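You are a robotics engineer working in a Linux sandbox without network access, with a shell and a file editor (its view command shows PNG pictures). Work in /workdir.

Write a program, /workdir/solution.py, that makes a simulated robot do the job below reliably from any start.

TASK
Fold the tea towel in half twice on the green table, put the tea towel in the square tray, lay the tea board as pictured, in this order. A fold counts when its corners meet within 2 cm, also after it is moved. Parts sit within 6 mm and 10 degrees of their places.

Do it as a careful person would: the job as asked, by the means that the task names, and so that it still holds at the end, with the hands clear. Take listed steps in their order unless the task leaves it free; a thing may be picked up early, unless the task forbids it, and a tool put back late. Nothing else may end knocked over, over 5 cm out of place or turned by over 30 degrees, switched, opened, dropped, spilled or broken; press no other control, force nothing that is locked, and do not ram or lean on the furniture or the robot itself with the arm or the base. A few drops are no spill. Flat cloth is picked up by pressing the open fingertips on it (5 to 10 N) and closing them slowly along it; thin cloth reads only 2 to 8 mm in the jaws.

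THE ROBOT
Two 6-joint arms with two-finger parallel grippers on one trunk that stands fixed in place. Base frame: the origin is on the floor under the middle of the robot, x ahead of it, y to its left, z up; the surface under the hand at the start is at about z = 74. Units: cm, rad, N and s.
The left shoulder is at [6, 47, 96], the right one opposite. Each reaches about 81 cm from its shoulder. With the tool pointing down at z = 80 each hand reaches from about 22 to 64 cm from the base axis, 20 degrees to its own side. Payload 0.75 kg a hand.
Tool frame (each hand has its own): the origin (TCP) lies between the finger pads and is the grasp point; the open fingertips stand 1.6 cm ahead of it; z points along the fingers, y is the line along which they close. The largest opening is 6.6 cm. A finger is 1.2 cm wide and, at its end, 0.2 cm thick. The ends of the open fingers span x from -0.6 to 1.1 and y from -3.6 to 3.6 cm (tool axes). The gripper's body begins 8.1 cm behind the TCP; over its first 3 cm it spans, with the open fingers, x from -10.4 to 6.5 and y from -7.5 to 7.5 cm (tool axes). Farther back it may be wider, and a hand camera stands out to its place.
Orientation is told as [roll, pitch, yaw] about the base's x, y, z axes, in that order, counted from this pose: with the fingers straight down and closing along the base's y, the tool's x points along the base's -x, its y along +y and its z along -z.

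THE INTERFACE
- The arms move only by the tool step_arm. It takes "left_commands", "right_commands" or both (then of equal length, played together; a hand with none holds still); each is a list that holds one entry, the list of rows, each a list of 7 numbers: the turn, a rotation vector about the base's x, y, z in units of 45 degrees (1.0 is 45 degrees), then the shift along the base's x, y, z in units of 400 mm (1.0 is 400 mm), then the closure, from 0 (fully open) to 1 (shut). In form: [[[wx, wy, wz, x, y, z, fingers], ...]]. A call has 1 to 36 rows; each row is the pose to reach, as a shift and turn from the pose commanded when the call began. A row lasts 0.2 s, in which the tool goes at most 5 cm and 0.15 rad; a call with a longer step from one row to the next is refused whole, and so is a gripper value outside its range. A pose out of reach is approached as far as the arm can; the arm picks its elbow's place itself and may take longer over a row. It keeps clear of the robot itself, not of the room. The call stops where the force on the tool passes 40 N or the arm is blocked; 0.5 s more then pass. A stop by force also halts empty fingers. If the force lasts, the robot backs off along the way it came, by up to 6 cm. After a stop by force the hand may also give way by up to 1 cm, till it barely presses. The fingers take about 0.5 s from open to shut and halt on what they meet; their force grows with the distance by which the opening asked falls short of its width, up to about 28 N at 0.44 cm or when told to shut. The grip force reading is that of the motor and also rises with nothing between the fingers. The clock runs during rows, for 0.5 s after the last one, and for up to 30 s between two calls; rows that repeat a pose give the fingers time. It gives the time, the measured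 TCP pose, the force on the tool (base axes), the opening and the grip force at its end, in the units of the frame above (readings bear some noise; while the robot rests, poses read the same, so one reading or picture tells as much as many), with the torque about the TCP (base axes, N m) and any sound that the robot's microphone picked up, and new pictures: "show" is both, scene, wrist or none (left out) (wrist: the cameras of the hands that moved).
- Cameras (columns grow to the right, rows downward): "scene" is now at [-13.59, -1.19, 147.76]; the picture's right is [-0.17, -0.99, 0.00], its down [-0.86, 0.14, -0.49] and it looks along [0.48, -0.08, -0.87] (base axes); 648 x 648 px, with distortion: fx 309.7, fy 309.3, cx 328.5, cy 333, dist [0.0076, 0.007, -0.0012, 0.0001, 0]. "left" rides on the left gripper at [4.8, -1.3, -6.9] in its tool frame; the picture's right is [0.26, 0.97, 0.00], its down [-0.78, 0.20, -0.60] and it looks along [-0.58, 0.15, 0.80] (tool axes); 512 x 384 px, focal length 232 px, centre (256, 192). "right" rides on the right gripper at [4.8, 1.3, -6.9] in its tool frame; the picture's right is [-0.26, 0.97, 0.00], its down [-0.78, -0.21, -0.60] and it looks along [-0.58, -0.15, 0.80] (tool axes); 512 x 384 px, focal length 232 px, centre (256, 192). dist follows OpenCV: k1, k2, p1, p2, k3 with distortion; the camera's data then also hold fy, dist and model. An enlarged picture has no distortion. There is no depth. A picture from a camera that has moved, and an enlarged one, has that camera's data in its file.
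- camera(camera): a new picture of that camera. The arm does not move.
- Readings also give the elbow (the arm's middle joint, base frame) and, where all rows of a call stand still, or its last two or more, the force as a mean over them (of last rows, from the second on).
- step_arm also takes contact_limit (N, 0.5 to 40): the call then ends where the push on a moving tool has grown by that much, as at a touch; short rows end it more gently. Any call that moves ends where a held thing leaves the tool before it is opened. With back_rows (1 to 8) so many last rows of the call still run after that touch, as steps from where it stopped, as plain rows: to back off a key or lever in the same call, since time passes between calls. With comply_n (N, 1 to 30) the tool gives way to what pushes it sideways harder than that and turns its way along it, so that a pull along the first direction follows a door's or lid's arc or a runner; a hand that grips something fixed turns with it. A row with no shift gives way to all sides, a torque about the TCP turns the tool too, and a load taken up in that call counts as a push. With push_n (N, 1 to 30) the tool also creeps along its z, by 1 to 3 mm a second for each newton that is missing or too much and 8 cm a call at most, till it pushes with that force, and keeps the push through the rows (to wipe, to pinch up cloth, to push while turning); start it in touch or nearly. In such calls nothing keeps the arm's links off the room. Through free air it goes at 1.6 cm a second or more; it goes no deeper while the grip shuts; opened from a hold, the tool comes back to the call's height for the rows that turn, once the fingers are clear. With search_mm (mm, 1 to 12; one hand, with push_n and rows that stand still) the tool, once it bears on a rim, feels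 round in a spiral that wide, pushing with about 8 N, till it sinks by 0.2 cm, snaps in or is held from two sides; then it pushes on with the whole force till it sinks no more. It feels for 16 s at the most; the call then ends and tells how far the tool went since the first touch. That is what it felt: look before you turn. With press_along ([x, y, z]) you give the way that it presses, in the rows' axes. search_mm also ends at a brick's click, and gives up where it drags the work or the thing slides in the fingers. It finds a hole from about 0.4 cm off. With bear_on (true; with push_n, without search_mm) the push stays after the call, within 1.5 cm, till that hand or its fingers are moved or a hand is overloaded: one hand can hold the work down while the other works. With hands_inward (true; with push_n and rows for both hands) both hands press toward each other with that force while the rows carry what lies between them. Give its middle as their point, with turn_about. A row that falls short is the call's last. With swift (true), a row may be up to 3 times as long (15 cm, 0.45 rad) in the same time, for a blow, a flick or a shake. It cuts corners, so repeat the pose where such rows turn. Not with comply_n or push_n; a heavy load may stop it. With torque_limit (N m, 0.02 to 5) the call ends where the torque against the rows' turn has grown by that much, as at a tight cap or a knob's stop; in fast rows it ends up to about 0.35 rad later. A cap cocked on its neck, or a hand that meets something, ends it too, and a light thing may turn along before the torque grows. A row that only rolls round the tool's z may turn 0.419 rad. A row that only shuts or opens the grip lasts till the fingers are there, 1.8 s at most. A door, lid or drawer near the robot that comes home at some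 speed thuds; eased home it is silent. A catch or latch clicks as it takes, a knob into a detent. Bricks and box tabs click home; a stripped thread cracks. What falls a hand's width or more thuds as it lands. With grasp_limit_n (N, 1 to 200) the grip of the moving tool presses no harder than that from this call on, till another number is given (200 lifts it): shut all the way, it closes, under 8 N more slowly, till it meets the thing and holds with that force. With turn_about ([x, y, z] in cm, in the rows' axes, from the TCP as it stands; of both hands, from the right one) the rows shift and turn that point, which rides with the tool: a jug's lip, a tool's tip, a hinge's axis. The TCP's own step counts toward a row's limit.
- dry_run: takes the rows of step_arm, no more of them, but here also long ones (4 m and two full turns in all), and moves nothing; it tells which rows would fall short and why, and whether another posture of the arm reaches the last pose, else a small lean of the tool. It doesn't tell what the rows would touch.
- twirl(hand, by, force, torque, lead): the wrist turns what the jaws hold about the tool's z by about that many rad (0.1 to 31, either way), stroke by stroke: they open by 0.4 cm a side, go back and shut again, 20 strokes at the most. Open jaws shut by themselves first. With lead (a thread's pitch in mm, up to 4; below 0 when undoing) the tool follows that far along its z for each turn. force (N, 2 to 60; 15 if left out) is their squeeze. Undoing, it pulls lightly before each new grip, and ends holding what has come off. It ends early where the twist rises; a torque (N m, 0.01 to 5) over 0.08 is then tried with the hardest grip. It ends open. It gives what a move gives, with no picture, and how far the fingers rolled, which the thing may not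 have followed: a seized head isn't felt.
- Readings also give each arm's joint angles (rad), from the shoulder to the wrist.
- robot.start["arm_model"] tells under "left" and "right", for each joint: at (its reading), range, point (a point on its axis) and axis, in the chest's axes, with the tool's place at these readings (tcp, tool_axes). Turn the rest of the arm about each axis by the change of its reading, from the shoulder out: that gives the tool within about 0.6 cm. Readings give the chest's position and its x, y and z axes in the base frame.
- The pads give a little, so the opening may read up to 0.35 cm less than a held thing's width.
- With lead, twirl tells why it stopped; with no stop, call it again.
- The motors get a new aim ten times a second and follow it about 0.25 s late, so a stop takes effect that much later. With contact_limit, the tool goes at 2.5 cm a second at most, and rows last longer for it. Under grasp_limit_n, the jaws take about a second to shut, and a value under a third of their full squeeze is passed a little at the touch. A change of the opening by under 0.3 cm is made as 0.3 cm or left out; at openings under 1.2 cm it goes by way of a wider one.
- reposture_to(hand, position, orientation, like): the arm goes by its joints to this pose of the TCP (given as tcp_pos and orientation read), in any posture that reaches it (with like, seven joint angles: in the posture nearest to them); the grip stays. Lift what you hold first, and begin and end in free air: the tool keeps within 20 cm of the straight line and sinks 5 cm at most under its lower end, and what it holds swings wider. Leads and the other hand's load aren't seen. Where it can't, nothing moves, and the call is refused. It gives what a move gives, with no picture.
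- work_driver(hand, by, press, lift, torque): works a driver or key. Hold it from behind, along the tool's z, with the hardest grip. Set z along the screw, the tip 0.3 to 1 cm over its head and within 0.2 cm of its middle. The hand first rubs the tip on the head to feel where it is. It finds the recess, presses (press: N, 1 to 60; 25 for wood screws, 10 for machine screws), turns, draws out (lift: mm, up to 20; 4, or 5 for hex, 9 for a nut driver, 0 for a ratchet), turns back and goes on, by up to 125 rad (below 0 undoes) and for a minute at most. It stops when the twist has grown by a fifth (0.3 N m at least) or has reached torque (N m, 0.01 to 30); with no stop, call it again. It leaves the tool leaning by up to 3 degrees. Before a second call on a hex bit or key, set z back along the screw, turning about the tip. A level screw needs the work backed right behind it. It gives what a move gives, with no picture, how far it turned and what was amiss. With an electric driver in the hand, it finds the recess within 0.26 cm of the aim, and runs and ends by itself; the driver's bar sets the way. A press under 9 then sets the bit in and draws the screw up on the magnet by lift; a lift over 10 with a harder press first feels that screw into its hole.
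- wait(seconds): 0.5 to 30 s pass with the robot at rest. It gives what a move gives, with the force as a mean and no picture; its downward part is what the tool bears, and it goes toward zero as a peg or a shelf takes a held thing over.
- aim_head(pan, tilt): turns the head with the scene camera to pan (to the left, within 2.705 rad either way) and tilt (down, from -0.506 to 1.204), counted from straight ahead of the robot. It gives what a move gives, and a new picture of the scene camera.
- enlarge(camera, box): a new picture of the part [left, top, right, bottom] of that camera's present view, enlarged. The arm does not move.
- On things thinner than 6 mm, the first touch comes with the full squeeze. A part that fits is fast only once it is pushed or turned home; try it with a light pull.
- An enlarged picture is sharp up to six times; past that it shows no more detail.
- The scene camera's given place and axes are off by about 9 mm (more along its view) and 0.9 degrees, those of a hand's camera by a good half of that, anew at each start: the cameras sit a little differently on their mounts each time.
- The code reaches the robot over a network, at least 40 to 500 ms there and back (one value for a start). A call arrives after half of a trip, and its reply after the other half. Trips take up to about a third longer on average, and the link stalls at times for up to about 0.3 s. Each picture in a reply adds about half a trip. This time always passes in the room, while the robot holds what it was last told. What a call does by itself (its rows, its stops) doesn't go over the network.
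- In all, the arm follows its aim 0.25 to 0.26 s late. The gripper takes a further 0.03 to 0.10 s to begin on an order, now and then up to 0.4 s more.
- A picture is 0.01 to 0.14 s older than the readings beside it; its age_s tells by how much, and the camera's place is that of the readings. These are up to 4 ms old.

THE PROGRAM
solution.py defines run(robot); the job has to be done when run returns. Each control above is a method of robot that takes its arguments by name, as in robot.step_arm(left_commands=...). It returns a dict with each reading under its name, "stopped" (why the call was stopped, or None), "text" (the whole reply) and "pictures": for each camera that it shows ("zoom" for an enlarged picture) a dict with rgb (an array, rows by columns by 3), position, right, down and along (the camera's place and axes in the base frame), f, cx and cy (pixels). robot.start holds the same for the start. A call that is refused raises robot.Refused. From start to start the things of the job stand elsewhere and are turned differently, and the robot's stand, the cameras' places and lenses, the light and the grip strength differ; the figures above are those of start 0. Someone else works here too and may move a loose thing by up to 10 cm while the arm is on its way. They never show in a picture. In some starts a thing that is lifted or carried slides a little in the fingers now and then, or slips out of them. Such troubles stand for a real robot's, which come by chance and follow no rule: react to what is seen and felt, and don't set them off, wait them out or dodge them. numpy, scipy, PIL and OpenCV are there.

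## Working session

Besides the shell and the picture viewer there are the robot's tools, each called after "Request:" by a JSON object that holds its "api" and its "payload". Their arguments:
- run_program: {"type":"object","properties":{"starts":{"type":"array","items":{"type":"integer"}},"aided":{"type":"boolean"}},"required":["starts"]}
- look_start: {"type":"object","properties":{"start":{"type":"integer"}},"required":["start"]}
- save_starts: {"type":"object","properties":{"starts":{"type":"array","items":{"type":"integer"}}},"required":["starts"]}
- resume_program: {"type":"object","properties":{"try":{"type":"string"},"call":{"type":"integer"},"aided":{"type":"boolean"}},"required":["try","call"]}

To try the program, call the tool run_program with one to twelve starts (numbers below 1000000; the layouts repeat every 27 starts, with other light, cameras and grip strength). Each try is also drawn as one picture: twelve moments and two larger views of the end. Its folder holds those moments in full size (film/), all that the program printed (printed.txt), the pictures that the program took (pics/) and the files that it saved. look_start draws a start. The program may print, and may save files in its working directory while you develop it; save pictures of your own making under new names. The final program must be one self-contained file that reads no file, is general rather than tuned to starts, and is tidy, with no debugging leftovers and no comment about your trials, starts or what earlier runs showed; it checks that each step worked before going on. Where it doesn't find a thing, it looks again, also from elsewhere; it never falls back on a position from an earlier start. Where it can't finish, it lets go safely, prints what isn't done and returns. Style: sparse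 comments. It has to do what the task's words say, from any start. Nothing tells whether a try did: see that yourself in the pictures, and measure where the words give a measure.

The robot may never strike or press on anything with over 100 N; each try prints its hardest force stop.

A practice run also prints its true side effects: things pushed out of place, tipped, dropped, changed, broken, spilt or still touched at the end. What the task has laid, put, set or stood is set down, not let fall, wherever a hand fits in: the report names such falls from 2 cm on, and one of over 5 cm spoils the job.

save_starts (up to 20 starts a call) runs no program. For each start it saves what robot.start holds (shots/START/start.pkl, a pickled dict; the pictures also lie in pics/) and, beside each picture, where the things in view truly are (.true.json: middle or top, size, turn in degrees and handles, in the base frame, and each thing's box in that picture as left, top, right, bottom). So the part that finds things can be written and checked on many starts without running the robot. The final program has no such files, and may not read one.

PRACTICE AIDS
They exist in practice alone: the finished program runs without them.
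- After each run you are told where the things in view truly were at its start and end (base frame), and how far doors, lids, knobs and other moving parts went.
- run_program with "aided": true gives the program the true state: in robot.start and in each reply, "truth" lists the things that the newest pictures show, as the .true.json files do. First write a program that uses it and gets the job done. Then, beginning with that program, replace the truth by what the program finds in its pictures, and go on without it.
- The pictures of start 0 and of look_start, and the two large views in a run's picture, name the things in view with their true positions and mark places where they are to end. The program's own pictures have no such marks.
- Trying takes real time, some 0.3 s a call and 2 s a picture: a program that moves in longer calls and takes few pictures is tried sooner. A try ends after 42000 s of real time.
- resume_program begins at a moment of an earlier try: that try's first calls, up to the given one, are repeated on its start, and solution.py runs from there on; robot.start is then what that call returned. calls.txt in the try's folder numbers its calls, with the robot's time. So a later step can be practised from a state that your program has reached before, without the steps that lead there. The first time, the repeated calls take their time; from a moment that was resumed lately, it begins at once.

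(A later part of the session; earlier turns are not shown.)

```bash
cd /workdir && cat src/a_core.py
```

```text
"""Fold the tea towel twice, put it in the tray, then lay the tea board. Units: cm, rad, N."""
from dataclasses import dataclass, replace
from functools import cache, cached_property
from itertools import islice, permutations

import cv2
import numpy as np
from scipy import ndimage
from scipy.optimize import least_squares
from scipy.sparse import coo_matrix
from scipy.sparse.csgraph import dijkstra
from scipy.spatial.distance import cdist
from scipy.spatial.transform import Rotation

TABLE = 74.0
HANDS = ("left", "right")
SHOULDER = {"left": np.array([6.0, 47.0, 96.0]), "right": np.array([6.0, -47.0, 96.0])}
UPPER_ARM, FOREARM, HAND_LENGTH = 30.585, 30.0, 20.0
TIP = 1.6
JAW = 6.6
UP = np.array([0.0, 0.0, 1.0])
FINGERS_DOWN = np.diag([-1.0, 1.0, -1.0])
FLANGE = np.array([[0.0, 0.0, 1.0], [0.0, 1.0, 0.0], [-1.0, 0.0, 0.0]])
WORK_AREA = (16.0, -70.0), (90.0, 56.0)
PARK = {"left": np.array([30.0, 45.0, 104.0]), "right": np.array([26.0, -52.0, 104.0])}


class Trouble(Exception):
    """A step did not work out."""


# ---------------------------------------------------------------- geometry

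def norm(v):
    return np.linalg.norm(v, axis=-1)


def unit(v):
    return v / np.maximum(norm(v), 1e-9)[..., None]


def wrap(angle):
    return (angle + np.pi) % (2 * np.pi) - np.pi


def heading(angle):
    return np.stack([np.cos(angle), np.sin(angle)], -1)


def angle_of(v):
    return np.arctan2(v[..., 1], v[..., 0])


def at(xy, z):
    xy = np.asarray(xy, float)[..., :2]
    return np.concatenate([xy, np.broadcast_to(z, xy.shape[:-1])[..., None]], -1)


def turn(vector):
    return cv2.Rodrigues(np.array(vector, float))[0]


def turn_vector(matrix):
    return Rotation.from_matrix(matrix).as_rotvec()


def rx(a):
    return turn([a, 0, 0])


def ry(a):
    return turn([0, a, 0])


def rz(a):
    return turn([0, 0, a])


def tool(yaw, lean=0.0, toward=0.0):
    """Tool axes: turned by yaw about the vertical, then the fingers leant toward a heading."""
    return turn([lean * np.sin(toward), -lean * np.cos(toward), 0]) @ rz(yaw) @ FINGERS_DOWN


def bearing(hand, point):
    return angle_of(np.asarray(point)[:2] - SHOULDER[hand][:2])


def lean_and_yaw(hand, position, axes):
    """Split tool axes into a lean vector and a yaw on the branch that the wrist can roll to."""
    side = np.cross(-UP, axes[:, 2])
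    lean = unit(side) * np.arctan2(norm(side), -axes[2, 2])
    yaw = angle_of((turn(-lean) @ axes @ FINGERS_DOWN)[:, 0])
    waist = bearing(hand, position - HAND_LENGTH * axes[:, 2])
    return np.append(lean[:2], waist + wrap(yaw - waist))


def forward(hand, q):
    waist = rz(q[0])
    forearm = waist @ ry(q[1] + q[2] - np.pi / 2)
    wrist = SHOULDER[hand] + UPPER_ARM * (waist @ ry(q[1]))[:, 2] + FOREARM * forearm[:, 0]
    axes = forearm @ rx(q[3]) @ ry(q[4]) @ rx(q[5]) @ FLANGE
    return wrist + HAND_LENGTH * axes[:, 2], axes


def inverse(hand, position, axes):
    wrist = position - HAND_LENGTH * axes[:, 2] - SHOULDER[hand]
    waist = angle_of(wrist)
    cosine = (wrist @ wrist - UPPER_ARM ** 2 - FOREARM ** 2) / (2 * UPPER_ARM * FOREARM)
    elbow = np.arccos(np.clip(cosine, -1, 1))
    shoulder = (np.arctan2(norm(wrist[:2]), wrist[2])
                - np.arctan2(FOREARM * np.sin(elbow), UPPER_ARM + FOREARM * np.cos(elbow)))
    m = (rz(waist) @ ry(shoulder + elbow - np.pi / 2)).T @ axes @ FLANGE.T
    return np.array([waist, shoulder, elbow, np.arctan2(m[1, 0], -m[2, 0]),
                     np.arccos(np.clip(m[0, 0], -1, 1)), np.arctan2(m[0, 1], m[0, 2])])


# An arm's errors: six encoder offsets, turn and shift of its camera, shift and tilt of its base, the shoulder's sag.
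ARM_SPREAD = np.r_[0.012, 0.008, 0.008, 0.04, 0.03, 0.05, [0.007] * 3, [0.4] * 3, 0.45, 0.25, 0.12, 0.003, 0.003, 0.001]
ARM_USUAL = np.r_[np.zeros(17), 0.0015]


def joint_errors(q, errors):
    moment = np.sin(q[1]) + 0.7 * np.sin(q[1] + q[2]) + 0.2 * np.sin(q[1] + q[2] + q[4])
    return errors[:6] + [0, errors[17] * moment, 0, 0, 0, 0]


def true_pose(hand, position, axes, errors):
    q = inverse(hand, position, axes)
    position, axes = forward(hand, q + joint_errors(q, errors))
    tilt = turn([errors[15], errors[16], 0])
    return SHOULDER[hand] + errors[12:15] + tilt @ (position - SHOULDER[hand]), tilt @ axes


def nominal_pose(hand, position, axes, errors):
    tilt = turn([errors[15], errors[16], 0]).T
    q = inverse(hand, SHOULDER[hand] + tilt @ (position - SHOULDER[hand] - errors[12:15]), tilt @ axes)
    return forward(hand, q - joint_errors(q, errors))


def friction(q):
    """How far each joint trails its aim while it slides."""
    return np.array([0.0027, 0.0128 + 0.0116 * abs(np.sin(q[1])), 0.008, 0.0015, 0.004, 0.0026])


def sag(q):
    return np.array([0.0, 0.03 * np.sin(q[1]), 0.0, 0.0, 0.0, 0.0])


def within_limits(aims):
    """Split the steps of all hands where one is too long for a row."""
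    split = {hand: rows[:1] for hand, rows in aims.items()}
    for k in range(len(next(iter(aims.values()))) - 1):
        steps = {hand: (rows[k + 1][0] - rows[k][0], turn_vector(rows[k + 1][1] @ rows[k][1].T))
                 for hand, rows in aims.items()}
        count = 1 + int(max(max(norm(shift) / 4.9, norm(spin) / 0.147) for shift, spin in steps.values()))
        for hand, (shift, spin) in steps.items():
            position, axes, _ = aims[hand][k]
            split[hand] += [(position + part * shift, turn(part * spin) @ axes, aims[hand][k + 1][2])
                            for part in np.arange(1, count + 1) / count]
    return split


def strain(hand, position, axes):
    """How near a pose is to the arm's limits: 0 is easy, above 1 is out of reach."""
    q = inverse(hand, position, axes)
    stretch = norm(position - HAND_LENGTH * axes[:, 2] - SHOULDER[hand])
    return max(0.0, (stretch - 55) / 4.3, (21 - stretch) / 4, (q[1] - 1.25) / 0.14, (abs(q[3]) - 1.0) / 0.6,
               (q[4] - 1.8) / 0.27, (0.45 - q[4]) / 0.25, (abs(q[5]) - 2.2) / 0.6)


def lean_to_reach(hand, point, stretch=58.0):
    """The least outward lean that brings the TCP to a point."""
    toward = bearing(hand, point)
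    for lean in np.arange(0, 1.3, 0.02):
        if norm(point - HAND_LENGTH * tool(0, lean, toward)[:, 2] - SHOULDER[hand]) < stretch:
            break
    return lean


def reaching(hand, point, yaw):
    return tool(yaw, lean_to_reach(hand, point), bearing(hand, point))


# ---------------------------------------------------------------- pictures

class View:
    """A picture with its pinhole camera; axes holds right, down and along as columns."""

    def __init__(self, rgb, f, centre, position, axes, green=None):
        self.rgb, self.f, self.centre = rgb, f, np.asarray(centre, float)
        self.position, self.axes, self.green = position, axes, green

    @classmethod
    def of(cls, picture):
        u, _, v = np.linalg.svd(np.stack([picture[k] for k in ("right", "down", "along")], 1))
        return cls(picture["rgb"], picture["f"], [picture["cx"] - 0.5, picture["cy"] - 0.5],
                   np.array(picture["position"], float), u @ v)

    def placed(self, position, axes, green=None):
        return View(self.rgb, self.f, self.centre, position, axes, green)

    def table_colour(self):
        colours = Grid(*WORK_AREA, 0.5).rectify(self, self.rgb, TABLE).reshape(-1, 3).astype(np.float32)
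        red, green, blue = colours.T
        return np.median(colours[(2 * green > 1.06 * (red + blue)) & (green > 0.95 * red) & (green > 40)], 0) + 2

    @cached_property
    def levels(self):
        """Log colours, with the green table at zero."""
        return np.log((cv2.GaussianBlur(self.rgb.astype(np.float32), (0, 0), 1.0) + 2) / self.green)

    @cached_property
    def tones(self):
        light = self.levels[..., 1]
        red, blue = self.levels[..., 0] - light, self.levels[..., 2] - light
        grey = (red > 0.06) & (red < 0.3) & (blue > -0.08) & (blue < 0.3)
        clay = (red > 0.4) & (red + blue > 0.33)
        cloth = (red + blue > 0.12) & (red < 0.26) & (blue > 0.0)
        masks = {"green": np.hypot(red, blue) < 0.085, "clay": clay, "dark clay": clay & (light < -1.45),
                 "wood": (blue < -0.25) & (np.abs(red + blue) < 0.2), "white": grey & (light > -0.45),
                 "steel": grey | ((light < -1.2) & (red < 0.4) & (blue > -0.1)), "cloth": cloth,
                 "blue": cloth & (blue > 0.125), "navy": cloth & (blue > 0.33), "lit": light > -0.4,
                 "seen": self.rgb.max(-1) > 0}
        return {name: mask.astype(np.float32) for name, mask in masks.items()}

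    def project(self, points):
        local = (points - self.position) @ self.axes
        return self.centre + self.f * local[..., :2] / np.maximum(local[..., 2:], 0.1)

    def ray(self, pixels):
        return at((np.asarray(pixels) - self.centre) / self.f, 1.0) @ self.axes.T

    def on_plane(self, pixels, z):
        rays = self.ray(pixels)
        return self.position + rays * ((z - self.position[2]) / np.minimum(rays[..., 2:], -1e-3))

    def pixels_per_cm(self, points):
        return self.f / np.maximum((points - self.position) @ self.axes[:, 2], 0.1)

    def inside(self, pixels, margin=1):
        return np.all((pixels >= margin) & (pixels < np.array(self.rgb.shape[1::-1]) - 1 - margin), -1)


def sample(image, pixels):
    pixels = np.asarray(pixels, np.float32)
    return cv2.remap(image, pixels[..., 0], pixels[..., 1], cv2.INTER_LINEAR)


def disc(radius):
    size = 2 * int(round(radius)) + 1
    return cv2.getStructuringElement(cv2.MORPH_ELLIPSE, (size, size))


def grown(mask, radius):
    return cv2.dilate(np.uint8(mask), disc(radius)) > 0


def shrunk(mask, radius):
    return cv2.erode(np.uint8(mask), disc(radius)) > 0


class Grid:
    """A patch of a level plane as an array: rows along x, columns along y."""

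    def __init__(self, low, high, step):
        self.low, self.step = np.asarray(low, float), step
        axes = [np.arange(a, b, step) for a, b in zip(low, high)]
        self.xy = np.stack(np.meshgrid(*axes, indexing="ij"), -1)
        self.shape = self.xy.shape[:2]

    def rectify(self, view, image, z):
        return sample(image, view.project(at(self.xy, z)))

    def read(self, image, xy):
        index = (np.asarray(xy)[..., :2] - self.low) / self.step
        flat = ndimage.map_coordinates(image, index.reshape(-1, 2).T, order=1)
        return flat.reshape(index.shape[:-1])

    def index(self, xy):
        index = np.round((np.asarray(xy)[..., :2] - self.low) / self.step).astype(int)
        return tuple(np.moveaxis(np.clip(index, 0, np.array(self.shape) - 1), -1, 0))

    def distance_to(self, mask):
        return cv2.distanceTransform(np.uint8(~mask), cv2.DIST_L2, cv2.DIST_MASK_PRECISE).clip(0, 1e3) * self.step

    def outline(self, mask):
        return self.low + self.step * cv2.convexHull(np.argwhere(mask).astype(np.int32))[:, 0]

    def peak(self, image):
        return self.xy[np.unravel_index(np.argmax(image), self.shape)]

    def ring_mean(self, image, inner, outer):
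        n = int(outer / self.step) + 1
        radius = np.hypot(*np.mgrid[-n:n + 1, -n:n + 1]) * self.step
        kernel = ((radius >= inner) & (radius <= outer)).astype(np.float32)
        return cv2.filter2D(image.astype(np.float32), -1, kernel / kernel.sum(), borderType=cv2.BORDER_CONSTANT)


# ---------------------------------------------------------------- the robot

class Rig:
    """The robot in true coordinates: readings and commands pass through the calibration."""

    def __init__(self, robot):
        self.robot, self.reading = robot, robot.start
        self.errors = {hand: ARM_USUAL for hand in HANDS}
        self.head_errors = np.zeros(6)
        self.closure = {hand: 0.0 for hand in HANDS}
        self.aim = {hand: self.joints(hand) - sag(self.joints(hand)) for hand in HANDS}
        self.lens = {name: View.of(picture) for name, picture in robot.start["pictures"].items()}
        self.green = {name: view.table_colour() for name, view in self.lens.items()}
        self.mount = {}
        for hand in HANDS:
            position, axes = self.read_pose(hand)
            self.mount[hand] = (axes.T @ (self.lens[hand].position - position), axes.T @ self.lens[hand].axes)

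    def read_pose(self, hand):
        axes = Rotation.from_euler("xyz", self.reading[hand + "_orientation"]).as_matrix() @ FINGERS_DOWN
        return np.array(self.reading[hand + "_tcp_pos"]), axes

    def pose(self, hand):
        return true_pose(hand, *self.read_pose(hand), self.errors[hand])

    def position(self, hand):
        return self.pose(hand)[0]

    def axes(self, hand):
        return self.pose(hand)[1]

    def opening(self, hand):
        return self.reading[hand + "_opening"]

    def true_camera(self, camera, view, errors=None):
        """Where a camera really is, given the place that came with its picture."""
        if camera == "scene":
            errors = self.head_errors if errors is None else errors
            return view.position + errors[3:], turn(errors[:3]) @ view.axes
        errors = self.errors[camera] if errors is None else errors
        offset, turned = self.mount[camera]
        axes = view.axes @ turned.T
        position, axes = true_pose(camera, view.position - axes @ offset, axes, errors)
        return position + axes @ (offset + errors[9:12]), axes @ turned @ turn(errors[6:9])

    def calibrated(self, camera, view):
        return view.placed(*self.true_camera(camera, view), self.green[camera])

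    def camera_now(self, camera):
        lens = self.lens[camera]
        if camera != "scene":
            position, axes = self.read_pose(camera)
            lens = lens.placed(position + axes @ self.mount[camera][0], axes @ self.mount[camera][1])
        return self.calibrated(camera, lens)

    def aim_head(self, pan, tilt):
        self.reading = self.robot.aim_head(pan=pan, tilt=tilt)
        self.lens["scene"] = View.of(self.reading["pictures"]["scene"])

    def raw_look(self, camera, points, margin=0.0):
        """A picture enlarged on some points, with a margin in cm round them."""
        lens = self.camera_now(camera)
        size = np.array(lens.rgb.shape[1::-1])
        points = np.reshape(points, (-1, 3))
        pixels, pad = lens.project(points), margin * lens.pixels_per_cm(points)[:, None]
        low, high = (pixels - pad).min(0), (pixels + pad).max(0)
        box = size * np.clip(np.max((high - low) / size), 1 / 6, 1)
        if box[0] > 0.9 * size[0] and camera != "scene":
            return View.of(self.robot.camera(camera=camera)["pictures"][camera])
        corner = np.clip((low + high - box) / 2, 0, size - box)
        reply = self.robot.enlarge(camera=camera, box=[int(v) for v in (*corner, *(corner + box))])
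        return View.of(reply["pictures"]["zoom"])

    def look(self, camera, points, margin=0.0):
        return self.calibrated(camera, self.raw_look(camera, points, margin))

    def raw_panorama(self):
        """The whole work area as one sharp picture of the scene camera."""
        tiles = [self.raw_look("scene", at([[21, y + 19], [21, y - 19], [96, y]], TABLE), 2) for y in (-44, -6, 32)]
        f = max(tile.f for tile in tiles)
        lows = [-tile.centre * f / tile.f for tile in tiles]
        highs = [low + np.array(tile.rgb.shape[1::-1]) * f / tile.f for low, tile in zip(lows, tiles)]
        origin = np.min(lows, 0)
        size = tuple((np.max(highs, 0) - origin).astype(int).tolist())
        canvas = np.zeros((size[1], size[0], 3), np.uint8)
        for tile, low in zip(tiles, lows):
            affine = np.c_[np.eye(2) * f / tile.f, low - origin]
            covered = cv2.warpAffine(np.full(tile.rgb.shape[:2], 255, np.uint8), affine, size) == 255
            canvas[covered] = cv2.warpAffine(tile.rgb, affine, size)[covered]
        return View(canvas, f, -origin, tiles[0].position, tiles[0].axes)

    def joints(self, hand):
        return inverse(hand, *self.read_pose(hand))

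    def play(self, tracks, **options):
        """Run rows of true (position, axes, closure) for one or both hands; tells why it stopped."""
        before = {hand: self.joints(hand) for hand in tracks}
        aims, ends = {}, {}
        for hand, rows in tracks.items():
            q = before[hand]
            slack = np.clip(q - sag(q) - self.aim[hand], -friction(q), friction(q))
            aims[hand] = [(*forward(hand, q - slack - sag(q)), self.closure[hand])]
            for position, axes, closure in rows:
                last, q = q, inverse(hand, *nominal_pose(hand, position, axes, self.errors[hand]))
                slack = np.clip(slack - 8 * wrap(q - last), -friction(q), friction(q))
                aims[hand].append((*forward(hand, q - slack - sag(q)), closure))
            ends[hand] = q, slack
        stopped = self.send(within_limits(aims), options)
        for hand in tracks:
            q, (end, slack) = self.joints(hand), ends[hand]
            slid = (np.abs(q - before[hand]) > 0.004) & (np.abs(slack) >= friction(end)) | ("push_n" in options)
            self.aim[hand] = q - sag(q) - np.clip(slack + ~slid * (q - end), -friction(q), friction(q))
        return stopped

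    def send(self, aims, options):
        for first in range(0, len(next(iter(aims.values()))) - 1, 36):
            commands = {}
            for hand, rows in aims.items():
                (position, axes, _), *rows = rows[first:first + 37]
                commands[hand + "_commands"] = [[
                    [*(turn_vector(a @ axes.T) / (np.pi / 4)).tolist(), *((p - position) / 40).tolist(),
                     float(np.clip(closure, 0, 1))] for p, a, closure in rows]]
                self.closure[hand] = rows[-1][2]
            self.reading = self.robot.step_arm(**commands, **options)
            if self.reading["stopped"]:
                return self.reading["stopped"]
        return None

    def move(self, goals, speed=4.2, spin=0.125, rows=1, **options):
        """Go through waypoints (position, axes, opening) in straight lines; None keeps a value."""
        state = {}
        for hand in goals:
            position, axes = self.pose(hand)
            state[hand] = np.r_[position, lean_and_yaw(hand, position, axes), self.closure[hand]]
        tracks = {hand: [] for hand in goals}
        for waypoints in zip(*goals.values()):
            ends = {}
            for hand, (position, axes, opening) in zip(goals, waypoints):
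                end = ends[hand] = state[hand].copy()
                if position is not None:
                    end[:3] = position
                if axes is not None:
                    end[3:6] = lean_and_yaw(hand, end[:3], axes)
                if opening is not None:
                    end[6] = 1 - opening / JAW
            count = int(np.ceil(max(rows, *(max(norm((ends[h] - state[h])[:3]) / speed,
                                                norm((ends[h] - state[h])[3:6]) / spin) for h in goals))))
            for hand in goals:
                for s in np.linspace(state[hand], ends[hand], count + 1)[1:]:
                    tracks[hand].append((s[:3], turn([s[3], s[4], 0]) @ tool(s[5]), s[6]))
            state = ends
        return self.play(tracks, **options)

    def go(self, hand, position=None, axes=None, opening=None, **options):
        return self.move({hand: [(position, axes, opening)]}, **options)

    def park(self, hands=HANDS):
        goals = {}
        for hand in hands:
            position = self.position(hand)
            raised = at(position, max(position[2], 92))
            goals[hand] = [(raised, None, None), (PARK[hand], tool(bearing(hand, PARK[hand])), JAW)]
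        self.move(goals)
```

```bash
cd /workdir && cat src/d_scene.py src/e_porter.py src/f_hands.py
```

```text
# ---------------------------------------------------------------- what stands where

TRAY_SIZE = np.array([21.5, 21.5])
TRAY_FLOOR, TRAY_RIM, BOARD_RIM = TABLE + 0.5, TABLE + 3.0, TABLE + 2.2
SQUARE = np.array([[1.0, 1.0], [-1.0, 1.0], [-1.0, -1.0], [1.0, -1.0]]) / 2
FOLDING_SIZE = np.array([36.0, 33.0])
MAP = Grid(*WORK_AREA, 0.4)


def within(place, size, xy):
    return np.all(np.abs((xy[..., :2] - place[:2]) @ rz(place[2])[:2, :2]) <= size / 2, -1)


def enclosing_box(points):
    """Place (x, y, yaw) and size of the least rectangle round some points, with its shorter side first."""
    centre, size, degrees = cv2.minAreaRect(np.float32(points))
    return np.append(centre, np.radians(degrees + 90 * (size[0] > size[1]))), np.sort(size)


def wooden_box(view, size):
    grid = Grid(*WORK_AREA, 0.15)
    wood = grown(shrunk(grid.rectify(view, view.tones["wood"], TABLE + 1.3) > 0.5, 1), 1)
    labels, _ = ndimage.label(grown(wood, 3))
    for label in np.flatnonzero(np.bincount(labels[wood]) * grid.step ** 2 > 100):
        place, sides = enclosing_box(grid.outline(wood & (labels == label)))
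        if np.all((sides > size - 1.5) & (sides < size + 3.5)):
            return place
    return None


def towel_patch(view, grid, others, ground, z):
    """The cells that the towel covers: its checks, and the white between them."""
    cloth, blue, navy, lit = (ground & (grid.rectify(view, view.tones[tone] * ~others, z) > 0.5)
                              for tone in ("cloth", "blue", "navy", "lit"))
    checked = np.min([grid.ring_mean(mask, 0, 4.5) for mask in (navy, blue & ~navy & lit, cloth & ~blue)], 0)
    if checked.max() < 0.07:
        return np.zeros(grid.shape, bool)
    speck = 0.25 / grid.step
    near = grid.distance_to(grown(shrunk(blue, speck), speck)) < 2.2
    labels, _ = ndimage.label(near & shrunk(grown(cloth, speck), speck))
    totals = np.bincount(labels[checked > checked.max() / 2])
    return ndimage.binary_fill_holes(labels == 1 + np.argmax(totals[1:]))


class Scene:
    """The board, the tray, the tea things, the towel and whatever else is in the way, as last seen."""

    def __init__(self, rig, board, view):
        self.rig, self.board, self.tray = rig, board, None
        self.board_box = wooden_box(view, BOARD_SIZE)
        self.loose, self.laid = [], []
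        self.study(view)

    def survey(self):
        self.rig.park()
        self.study(self.rig.calibrated("scene", self.rig.raw_panorama()))

    def study(self, view):
        self.view = view
        self.follow_board(wooden_box(view, BOARD_SIZE))
        tray = wooden_box(view, TRAY_SIZE)
        self.tray = self.tray if tray is None else tray
        if self.tray is None:
            raise Trouble("the tray is not in sight")
        self.loose = []
        known = self.spot(view, *WORK_AREA)
        self.ground = self.table_top(view)
        self.towel = towel_patch(view, MAP, known, self.ground, TABLE + 0.3)
        for place, size, top in ((self.board, BOARD_SIZE, BOARD_RIM), (self.tray, TRAY_SIZE, TRAY_RIM)):
            box = on_board(place, SQUARE * (size + 0.6))
            known |= fill_hull(np.zeros(known.shape, np.uint8), view.project(np.r_[at(box, TABLE), at(box, top)])) > 0
        self.map_clutter(view, known)

    def follow_board(self, box):
        if box is None or self.board_box is None:
            return
        turned = wrap(2 * (box[2] - self.board_box[2])) / 2
        if norm(box[:2] - self.board_box[:2]) > 0.4 or abs(turned) > 0.03:
            motion = np.append(box[:2], turned)
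            for thing in self.laid:
                thing.foot = on_board(motion, thing.foot - at(self.board_box, 0.0))
                thing.yaw += turned
            self.board = np.append(on_board(motion, self.board[:2] - self.board_box[:2]), self.board[2] + turned)
            self.board_box = box

    def missing(self, kind):
        return kind.count - sum(thing.kind is kind for thing in self.loose + self.laid)

    def pixels_of_things(self, view):
        pixels = np.zeros(view.rgb.shape[:2], bool)
        for thing in self.laid + self.loose:
            pixels |= silhouette(view, thing) > 0
        return pixels

    def spot(self, view, low, high):
        """Add the things that a view shows and that are not known yet; gives the pixels of all known ones."""
        known = self.pixels_of_things(view)
        found = [thing for kind in KINDS if self.missing(kind) for thing in find(view, kind, low, high, TABLE)]
        for thing in found:
            thing.proof -= 0.15 * (thing.kind is LID)
        for thing in sorted(found, key=lambda thing: -thing.proof):
            pixels = silhouette(view, thing) > 0
            if thing.proof > 0.6 and self.missing(thing.kind) and known[pixels].mean() < 0.5:
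                rim = thing.kind.rims[0][1]
                raised = at(view.on_plane(view.project(thing.foot + rim * UP), DECK + rim), DECK)
                if within(self.board, BOARD_SIZE, raised):
                    thing.foot = raised
                self.loose.append(thing)
                known |= pixels
        return grown(known, 3)

    def table_top(self, view):
        green = shrunk(MAP.rectify(view, view.tones["green"] * view.tones["lit"], TABLE) > 0.5, 2)
        labels, _ = ndimage.label(green)
        green &= np.bincount(labels[green], minlength=labels.max() + 1)[labels] > 300
        top = np.argwhere(grown(green, 2) | within(self.board, BOARD_SIZE, MAP.xy))[:, ::-1]
        return fill_hull(np.zeros(MAP.shape, np.uint8), top) > 0

    def map_clutter(self, view, known):
        """The heights of unknown things, as far as their silhouettes allow."""
        strange = np.float32(grown(shrunk((view.tones["green"] == 0) & ~known, 2), 2))
        column = shrunk(self.ground, 3) & (MAP.rectify(view, view.tones["seen"], TABLE) > 0.5)
        rise = np.zeros(MAP.shape)
        for height in np.arange(0.3, 16):
            column &= MAP.rectify(view, 1 - strange, TABLE + height) < 0.5
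            rise += column
        self.clutter = TABLE + np.where(grown(self.towel, 2), 0, np.where(rise > 15, 30, np.minimum(rise, 8)))

    def floor(self, xy):
        if within(self.board, BOARD_SIZE, xy):
            return DECK
        return TRAY_FLOOR if within(self.tray, TRAY_SIZE, xy) else TABLE

    def heights(self, without=(), towel=4.0):
        heights = np.maximum(self.clutter, TABLE + self.towel * np.minimum(0.5 + MAP.distance_to(~self.towel), towel))
        for place, size, rim, floor in ((self.board, BOARD_SIZE, BOARD_RIM, DECK),
                                        (self.tray, TRAY_SIZE, TRAY_RIM, TRAY_FLOOR)):
            level = np.where(within(place, size - 1.8, MAP.xy), floor, rim)
            heights = np.maximum(heights, level * within(place, size, MAP.xy))
        for thing in self.loose + self.laid:
            if thing not in without:
                heights = np.maximum(heights, np.maximum(body_heights(thing), limb_heights(thing)))
        return heights

    def folding_place(self):
        """The middle of the patch of table that suits both hands best and needs the least clearing."""
        window = tuple(int(side / MAP.step) | 1 for side in FOLDING_SIZE[::-1])
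        blocked = (self.heights(self.loose, towel=0) > TABLE) | ~self.ground
        cost = 300 * (1 - cv2.blur(np.float32(~blocked), window, borderType=cv2.BORDER_CONSTANT))
        cost += 0.2 * np.abs(MAP.xy[..., 0] - 44) + 0.1 * np.abs(MAP.xy[..., 1])
        for thing in self.loose:
            cost += 0.5 * within(at(thing.foot, 0.0), FOLDING_SIZE + 2 * thing.kind.span, MAP.xy)
        return MAP.peak(-cv2.GaussianBlur(cost, (0, 0), 1.5))


def body_heights(thing):
    radii, heights = np.array(thing.kind.outline[::-1]).T
    widest = np.argmax(radii) + 1
    distance = norm(MAP.xy - thing.foot[:2])
    return (thing.foot[2] + np.interp(distance, radii[:widest], heights[:widest])) * (distance < radii.max())


def limb_heights(thing):
    limbs = thing.kind is POT and within(np.append(thing.foot[:2], thing.yaw), np.array([13.0, 1.2]), MAP.xy)
    return (thing.foot[2] + 5.3) * limbs * np.ones(MAP.shape)


# ---------------------------------------------------------------- planning grasps and ways

LEANS = np.radians([0, 10, 20, 30, 38, 45, 50, 55, 60])
YAWS = np.radians(np.arange(0, 360, 10))


@cache
def gripper_points(opening):
    """Points on the gripper's hull in tool axes, each with how far it lies behind the fingertips."""
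    points = [[x, side * (opening / 2 + y), TIP - back] for back in (0, 0.7, 1.4, 2.2, 3.5, 5, 6.5, 8) for side in (1, -1)
              for x in (-0.6 - 0.1 * back, 0, 0.6 + 0.22 * back) for y in (0, 0.3 + 0.33 * back)]
    points += [[x, y, -6.4] for x in (3.0, 6.5) for y in (-2.5, 0, 2.5)]
    points += [[x, y, z] for x in (-3.5, 0, 3.5) for y in (-7.5, -5.2, 5.2, 7.5) for z in (-8.1, -12)]
    points += [[x, y, z] for z, back in ((-8.1, -10.4), (-10.7, -10.4), (-13.3, -12.3), (-16, -12.3))
               for x in np.linspace(back, 6.5, 8) for y in (-3.3, 0, 3.3)]
    points += [[x, y, z] for x in (-5, 0, 5) for y in (-4, 0, 4) for z in (-19, -22.5)]
    return np.array(points), np.minimum(TIP - np.array(points)[:, 2], 9)


class Room:
    """Tells how far the gripper stays from a map of heights."""

    def __init__(self, heights):
        self.levels = TABLE + np.r_[np.arange(0, 10, 0.25), 20]
        self.gaps = np.stack([MAP.distance_to(heights > level + 0.01) for level in self.levels]) - MAP.step / 2

    def spare(self, position, axes, opening):
        points, back = gripper_points(opening)
        points = position + points @ axes.T
        level = np.searchsorted(self.levels, points[:, 2] + 0.05 - 0.1 * back) - 1
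        gaps = self.gaps[(np.maximum(level, 0), *MAP.index(points))]
        return np.where((level < 0) & (back > 2), -1, gaps - 0.08 * back).min()


def grasp_pose(thing, lean, yaw):
    kind, axes = thing.kind, tool(yaw, lean, yaw)
    height = kind.grip + (0.1 if kind is POT else 0.3) * np.sin(lean)
    return thing.foot + height * UP + (kind.depth - TIP) * axes[:, 2], axes


def grasp_costs(hand, thing, room):
    """What each grasp costs, by lean and by yaw from the thing's own; infinite if blocked or out of reach."""
    costs = np.full((len(LEANS), len(YAWS)), np.inf)
    distance = norm((thing.foot - SHOULDER[hand])[:2])
    off = np.abs(wrap(thing.yaw + YAWS - bearing(hand, thing.foot)))
    for row, lean in enumerate(LEANS):
        near_enough = np.hypot(distance - 22 * np.sin(lean) * np.cos(off), 20 * np.sin(lean) * np.sin(off)) < 60
        for column in np.flatnonzero(near_enough & (off < (1.5 if row else 2.7))):
            position, axes = grasp_pose(thing, lean, thing.yaw + YAWS[column])
            spare = room.spare(position, axes, thing.kind.jaws())
            effort = strain(hand, position, axes) if spare > 0.1 else 1
            if effort < 1:
                costs[row, column] = 1.5 * effort ** 2 + 3 * max(0, 1 - spare) + 0.15 * off[column]
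    return costs + LEANS[:, None] * (1.5 if thing.kind in (CUP, INFUSER, LID) else 2.5)


@dataclass
class Plan:
    cost: float
    hand: str
    lean: float
    taking: float   # the hand's yaw from the thing's own, where it is taken and where it is set down
    setting: float


def best_plan(kind, taking, setting):
    """Join the grasp costs of both hands at two places. The pot keeps its yaw in the hand."""
    plans = []
    for hand in HANDS:
        if kind is POT:
            total = taking[hand] + setting[hand]
            row, first = np.unravel_index(np.argmin(total), total.shape)
            last = first
        else:
            total = taking[hand].min(1) + setting[hand].min(1)
            row = np.argmin(total)
            first, last = np.argmin(taking[hand][row]), np.argmin(setting[hand][row])
        plans.append(Plan(total.min(), hand, LEANS[row], YAWS[first], YAWS[last]))
    return min(plans, key=lambda plan: plan.cost)


def shortest_way(cost, start, end):
    """The cheapest way over the map, smoothed, in steps of about 1 cm."""
    cost = cost[::2, ::2]
    node = np.arange(cost.size).reshape(cost.shape)
    pairs = [(node[:-1], node[1:]), (node[:, :-1], node[:, 1:]), (node[:-1, :-1], node[1:, 1:]),
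             (node[:-1, 1:], node[1:, :-1])]
    a, b = (np.concatenate([pair[k].ravel() for pair in pairs]) for k in (0, 1))
    xy = MAP.xy[::2, ::2].reshape(-1, 2)
    graph = coo_matrix((norm(xy[a] - xy[b]) * (cost.flat[a] + cost.flat[b]), (a, b)), shape=(cost.size,) * 2)
    first, last = (np.argmin(norm(xy - point[:2])) for point in (start, end))
    onward = dijkstra(graph, directed=False, indices=last, return_predecessors=True)[1]
    nodes = [first]
    while nodes[-1] != last:
        nodes.append(onward[nodes[-1]])
    way = np.vstack([start[:2], xy[nodes][1:-1], end[:2]])
    straight = np.linspace(way[0], way[-1], len(way))
    way[1:-1] = (straight + ndimage.gaussian_filter1d(way - straight, 1.5, axis=0))[1:-1]
    return way


def carry_route(scene, thing, place, plan):
    """Waypoints that keep a held thing low, round what stands in the way where that is possible."""
    hand, kind = plan.hand, thing.kind
    heights = scene.heights([thing], towel=6.5).astype(np.float32)
    tall = heights > TABLE + 20
    heights[tall] = TABLE
    radius = norm(MAP.xy - SHOULDER[hand][:2])
    ends = [norm((end.foot - SHOULDER[hand])[:2]) for end in (thing, place)]
    awkward = np.maximum(radius - max(*ends, 55), 0) + np.maximum(min(*ends, 27 + 20 * np.sin(plan.lean)) - radius, 0)
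    rise = cv2.dilate(heights, disc((kind.span + 2.4) / MAP.step)) - TABLE
    awkward += 3 * np.maximum(13 - MAP.distance_to(tall), 0) + 2 * ~shrunk(scene.ground, 6)
    way = shortest_way(1 + 0.3 * rise ** 2 + 5 * awkward, thing.foot, place.foot)
    offs = [wrap(end.yaw + yaw - bearing(hand, end.foot)) for end, yaw in ((thing, plan.taking), (place, plan.setting))]
    count = int(max(len(way) / 3.2, abs(offs[1] - offs[0]) / 0.1)) + 2
    way = np.stack([np.interp(np.linspace(0, len(way) - 1, count), np.arange(len(way)), v) for v in way.T], 1)
    padded = cv2.dilate(heights, disc(1.2 / MAP.step))
    body = np.vstack([at(radius * CIRCLE[::4], 0.0) for radius in np.arange(0.1, kind.radius + 0.2, 0.7)])
    poses, needs = [], []
    for xy, off in zip(way, np.linspace(*offs, count)):
        yaw = bearing(hand, xy) + off
        position, axes = grasp_pose(Thing(kind, at(xy, 0.0)), plan.lean, yaw)
        points = [at(xy, 0.0) + body, position + gripper_points(kind.width)[0] @ axes.T]
        for limb in POT_LIMBS if kind is POT else ():
            points.append(at(xy + limb[:, :1] * heading(yaw - plan.taking), limb[:, 1] - 0.8))
        points = np.vstack(points)
        poses.append((position, axes))
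        needs.append(np.max(padded[MAP.index(points)] - points[:, 2]) + 1.7)
    needs = ndimage.maximum_filter1d(needs, 3)
    needs = np.max([need - 2.5 * np.abs(np.arange(count) - k) for k, need in enumerate(needs)], 0)
    return [(position + need * UP, axes, None) for (position, axes), need in zip(poses, needs)]


# ---------------------------------------------------------------- moving the tea things

CRUISE = TABLE + 13.5
LOOK_BACK = 6.5


def other(hand):
    return HANDS[1 - HANDS.index(hand)]


class Porter:
    """Picks up the tea things and sets them down."""

    def __init__(self, rig, scene):
        self.rig, self.scene = rig, scene

    def options(self, thing, place, room=None):
        """Grasp costs for a thing as if it stood at a place."""
        under = [laid for laid in self.scene.laid if norm((laid.foot - place.foot)[:2]) < 1.5]
        room = room or Room(self.scene.heights([thing, *under]))
        return {hand: grasp_costs(hand, place, room) for hand in HANDS}

    def free_spots(self, thing, cost, count):
        """The best places for a thing on the bare table, by a map of costs."""
        span = thing.kind.span
        gap = MAP.distance_to(self.scene.heights([thing]) > TABLE) - span
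        cost = cost + 4 * np.maximum(2.6 - gap, 0) ** 2
        cost[(gap < 1.4) | (MAP.distance_to(~self.scene.ground) < thing.kind.radius + 2.8)] = np.inf
        for _ in range(count):
            if cost.min() == np.inf:
                return
            xy = MAP.peak(-cost)
            yield Thing(thing.kind, at(xy, TABLE), thing.yaw)
            cost[norm(MAP.xy - xy) < 3.5] = np.inf

    def stepping_stones(self, thing, taking, setting):
        """Stops on the table on the way to a place, each with the cost of the whole way and the plan to get there."""
        room = Room(self.scene.heights([thing]))
        takers = [hand for hand in HANDS if np.isfinite(taking[hand]).any()]
        if not takers:
            return
        far = [np.min([norm(MAP.xy - SHOULDER[hand][:2]) for hand in hands], 0) for hands in (takers, ["right"])]
        cost = sum(np.abs(np.clip(reach, 40, 54) - reach) for reach in far) + 0.05 * norm(MAP.xy - thing.foot[:2])
        for spot in self.free_spots(thing, cost, 10):
            there = self.options(thing, spot, room)
            for steps in range(0, len(YAWS), 2) if thing.kind is POT else [0]:
                turned = {hand: np.roll(costs, -steps, 1) for hand, costs in there.items()}
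                first, second = best_plan(thing.kind, taking, turned), best_plan(thing.kind, turned, setting)
                stop = Thing(thing.kind, spot.foot, spot.yaw + YAWS[steps])
                yield first.cost + second.cost + 0.03 * norm(spot.foot - thing.foot) + 1.0, stop, first

    def workable(self, thing, place, plan):
        return plan.cost < np.inf and all(strain(plan.hand, position, axes) < 1.1
                                          for position, axes, _ in carry_route(self.scene, thing, place, plan))

    def next_leg(self, thing, place):
        """Where a thing goes next on its way to a place, and by which plan; None if there is no way."""
        taking, setting = self.options(thing, thing), self.options(thing, place)
        direct = best_plan(thing.kind, taking, setting)
        if direct.cost < 3.5 and self.workable(thing, place, direct):
            return place, direct
        legs = [(direct.cost, place, direct), *self.stepping_stones(thing, taking, setting)]
        for cost, stop, plan in sorted(legs, key=lambda leg: leg[0])[:60]:
            if cost < np.inf and self.workable(thing, stop, plan):
                return stop, plan
        return None

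    def fly(self, hand, position, axes, opening):
        """Bring an empty hand to a pose from above, with the other hand out of the way."""
        rig = self.rig
        if norm(rig.position(other(hand)) - PARK[other(hand)]) > 5:
            rig.park([other(hand)])
        here, top = rig.position(hand), max(CRUISE, position[2] + 1.5)
        way = [(at(here, top), None, None)] if here[2] < top - 1 else []
        rig.move({hand: way + [(at(position, top), axes, opening), (position, None, None)]})

    def observe(self, hand, thing):
        """A thing as the hand's camera sees it near where it should be, or None."""
        kind = thing.kind
        view = self.rig.look(hand, thing.foot + kind.rims[0][1] * UP, kind.span + 1.5)
        foot, proof = fit_rims(view, kind, thing.foot, 1.2)
        return Thing(kind, foot, pot_yaw(view, foot) if kind is POT else 0.0, proof) if proof > 0.55 else None

    def approach(self, hand, position, axes, back, entry, tolerance):
        """Come to a pose against the direction back, lined up before the last stretch, the entry."""
        rig = self.rig
        for attempt in range(3):
            for gap in (1.3, 0.7, 0.3):
                if rig.go(hand, position + (entry + gap) * back, axes, rows=2, speed=2.0):
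                    return False
                error = rig.position(hand) - position - (entry + gap) * back
                lined_up = norm(np.cross(error, back)) < tolerance * (1 + attempt / 2 + (gap < 0.5) / 2)
                if lined_up and gap < 1 and abs(error @ back) < 0.25:
                    break
            if lined_up:
                break
            rig.go(hand, position + (entry + 2.2) * back, axes)
        else:
            return False
        for gap in (entry / 2, 0.0) if entry > 2 else (0.0,):
            if rig.go(hand, position + gap * back, axes, rows=2, speed=0.7):
                return False
        if (rig.position(hand) - position) @ back > 0.15:
            rig.go(hand, position, axes)
        return abs((rig.position(hand) - position) @ back) < 0.45

    def let_go(self, hand, kind):
        position, axes = self.rig.pose(hand)
        self.rig.move({hand: [(None, None, kind.jaws(0.6))] * 2 + [
            (position - 2 * axes[:, 2], None, None), (position - LOOK_BACK * axes[:, 2], None, kind.jaws())]}, rows=2)

    def holds(self, hand, kind):
        return -0.75 < self.rig.opening(hand) - kind.width < 0.45

    def take(self, thing, plan):
        rig, hand, kind = self.rig, plan.hand, thing.kind
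        yaw = thing.yaw + plan.taking
        position, axes = grasp_pose(thing, plan.lean, yaw)
        self.fly(hand, position - LOOK_BACK * axes[:, 2], axes, kind.jaws())
        seen = self.observe(hand, thing)
        if seen is None:
            return False
        thing.foot = seen.foot
        position, axes = grasp_pose(thing, plan.lean, yaw)
        entry = kind.height - kind.grip + kind.depth + kind.radius * np.sin(plan.lean) / 2
        if self.approach(hand, position, axes, -axes[:, 2], entry, 0.2):
            rig.move({hand: [(None, None, kind.width + 1.0 if kind is POT else 0.0)] * 2}, grasp_limit_n=20)
            if self.holds(hand, kind):
                return True
        self.let_go(hand, kind)
        return False

    def in_hand(self, hand, kind, foot):
        """Where a held thing's foot really is, given where it should be."""
        view = self.rig.look(hand, foot + kind.rims[0][1] * UP, kind.rims[0][0] + 1.0)
        seen, proof = fit_rims(view, kind, foot, 0.7)
        return seen if proof > 0.4 else foot

    def carry(self, thing, place, plan):
        """Take a thing to a place. Tells whether it was seen there in the end; the scene is kept up to date."""
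        rig, hand, kind = self.rig, plan.hand, thing.kind
        if not self.take(thing, plan):
            return False
        position, axes = rig.pose(hand)
        offset = axes.T @ (thing.foot - position) * [1, 0, 1]
        seated = place.foot[2] > TABLE
        entry, drop = kind.sink * seated, 0.6 * (kind is INFUSER and seated)
        route = carry_route(self.scene, thing, place, plan)
        goal, axes = grasp_pose(place, plan.lean, place.yaw + plan.setting)
        hover = goal + (entry + 2.2) * UP
        route += [(at(hover, max(hover[2] + 0.8, route[-1][0][2])), None, None), (hover, None, None)]
        done = not rig.move({hand: route[:1] + route}, speed=3.4) and self.holds(hand, kind)
        if done:
            if seated:
                position, held = rig.pose(hand)
                offset = held.T @ (self.in_hand(hand, kind, position + held @ offset) - position)
            goal = place.foot + drop * UP - axes @ offset
            done = self.approach(hand, goal, axes, UP, entry - drop, 0.12 if seated else 0.6)
        self.let_go(hand, kind)
        seen = self.observe(hand, place) if done else None
        if seen is not None:
            thing.foot, thing.yaw = seen.foot, seen.yaw
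        return seen is not None

    def bring(self, thing, place):
        """Carry a thing to a place, by stops on the table if need be."""
        for _ in range(4):
            leg = self.next_leg(thing, place)
            if leg is None or not self.carry(thing, *leg):
                return False
            if leg[0] is place:
                return True
        return False

    def ease(self, thing):
        return min(costs.min() for costs in self.options(thing, thing).values())

    def set_aside(self, thing, keep_out):
        """Move a thing to a free spot of the table outside an area."""
        taking, room = self.options(thing, thing), Room(self.scene.heights([thing]))
        takers = [hand for hand in HANDS if np.isfinite(taking[hand]).any()]
        if not takers:
            return False
        reach = np.min([norm(MAP.xy - SHOULDER[hand][:2]) for hand in takers], 0)
        margin = MAP.distance_to(keep_out) - thing.kind.span
        cost = np.abs(np.clip(reach, 28, 56) - reach) + 0.05 * norm(MAP.xy - thing.foot[:2]) + np.maximum(4 - margin, 0)
        legs = []
        for rank, spot in enumerate(self.free_spots(thing, np.where(margin > 0.5, cost, np.inf), 10)):
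            plan = best_plan(thing.kind, taking, self.options(thing, spot, room))
            legs.append((plan.cost + 0.3 * rank, spot, plan))
        for _, spot, plan in sorted(legs, key=lambda leg: leg[0]):
            if self.workable(thing, spot, plan):
                return self.carry(thing, spot, plan)
        return False

    def make_way(self, thing):
        """Move the nearest neighbour that can be taken away from a thing that cannot."""
        for neighbour in sorted(self.scene.loose, key=lambda near: norm(near.foot - thing.foot))[1:4]:
            if self.ease(neighbour) < np.inf:
                return self.set_aside(neighbour, norm(MAP.xy - thing.foot[:2]) < 13)
        return False

    def standing_in(self, area):
        gap = MAP.distance_to(area)
        return [thing for thing in self.scene.loose if gap[MAP.index(thing.foot)] < thing.kind.span - 0.3]

    def clear(self, area):
        """Take the tea things off an area of the table."""
        for _ in range(16):
            inside = self.standing_in(area)
            if not inside:
                return
            thing = min(inside, key=self.ease)
            if self.ease(thing) < np.inf:
                self.set_aside(thing, area)
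            elif not self.make_way(thing):
                return
            self.scene.survey()

    def search(self):
        """Look over the table with the hands' cameras for things that the head does not see."""
        for hand, side in (("right", -1), ("left", 1)):
            for x, y in ((30, 22), (30, 52), (48, 50), (48, 20), (36, 0)):
                if not any(self.scene.missing(kind) for kind in KINDS):
                    return
                position = np.array([x, side * y, TABLE + 27])
                self.fly(hand, position, facing(position, at([x + 18, side * y], TABLE), 0.65, 0.0), JAW)
                view = self.rig.calibrated(hand, self.rig.raw_look(hand, position - 27 * UP, 60))
                self.scene.spot(view, [x - 5, side * y - 22], [x + 38, side * y + 22])

    def lay(self, kind, place_now):
        """Put a thing of a kind in its place on the board, and see that it sits there."""
        scene = self.scene
        for _ in range(7):
            scene.survey()
            if not any(thing.kind is kind for thing in scene.loose):
                self.search()
            place = place_now()
            choice = [(self.ease(thing) + 0.03 * norm(thing.foot - place.foot), thing)
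                      for thing in scene.loose if thing.kind is kind]
            if not choice:
                continue
            cost, thing = min(choice, key=lambda entry: entry[0])
            if cost == np.inf:
                self.make_way(thing)
                continue
            for slack in (1.0, 1.3, 1.6):
                if not self.bring(thing, place):
                    break
                if norm((thing.foot - place.foot)[:2]) < 0.25 * slack and abs(wrap(thing.yaw - place.yaw)) < 0.08 * slack:
                    scene.loose.remove(thing)
                    scene.laid.append(thing)
                    return thing
        raise Trouble(f"a {kind.name} could not be put in its place")

    def lay_board(self):
        scene = self.scene
        rings = sorted(STAND_RINGS, key=lambda ring: -norm(on_board(scene.board, ring) - SHOULDER["right"][:2]))
        stands = [self.lay(STAND, lambda: Thing(STAND, at(on_board(scene.board, ring), DECK))) for ring in rings]
        for stand in stands:
            self.lay(CUP, lambda: Thing(CUP, stand.foot + 0.8 * UP))
        pot = self.lay(POT, lambda: Thing(POT, at(on_board(scene.board, POT_RING), DECK), scene.board[2]))
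        self.lay(INFUSER, lambda: Thing(INFUSER, pot.foot + 2.25 * UP))
        self.lay(LID, lambda: Thing(LID, pot.foot + 5.3 * UP))
```

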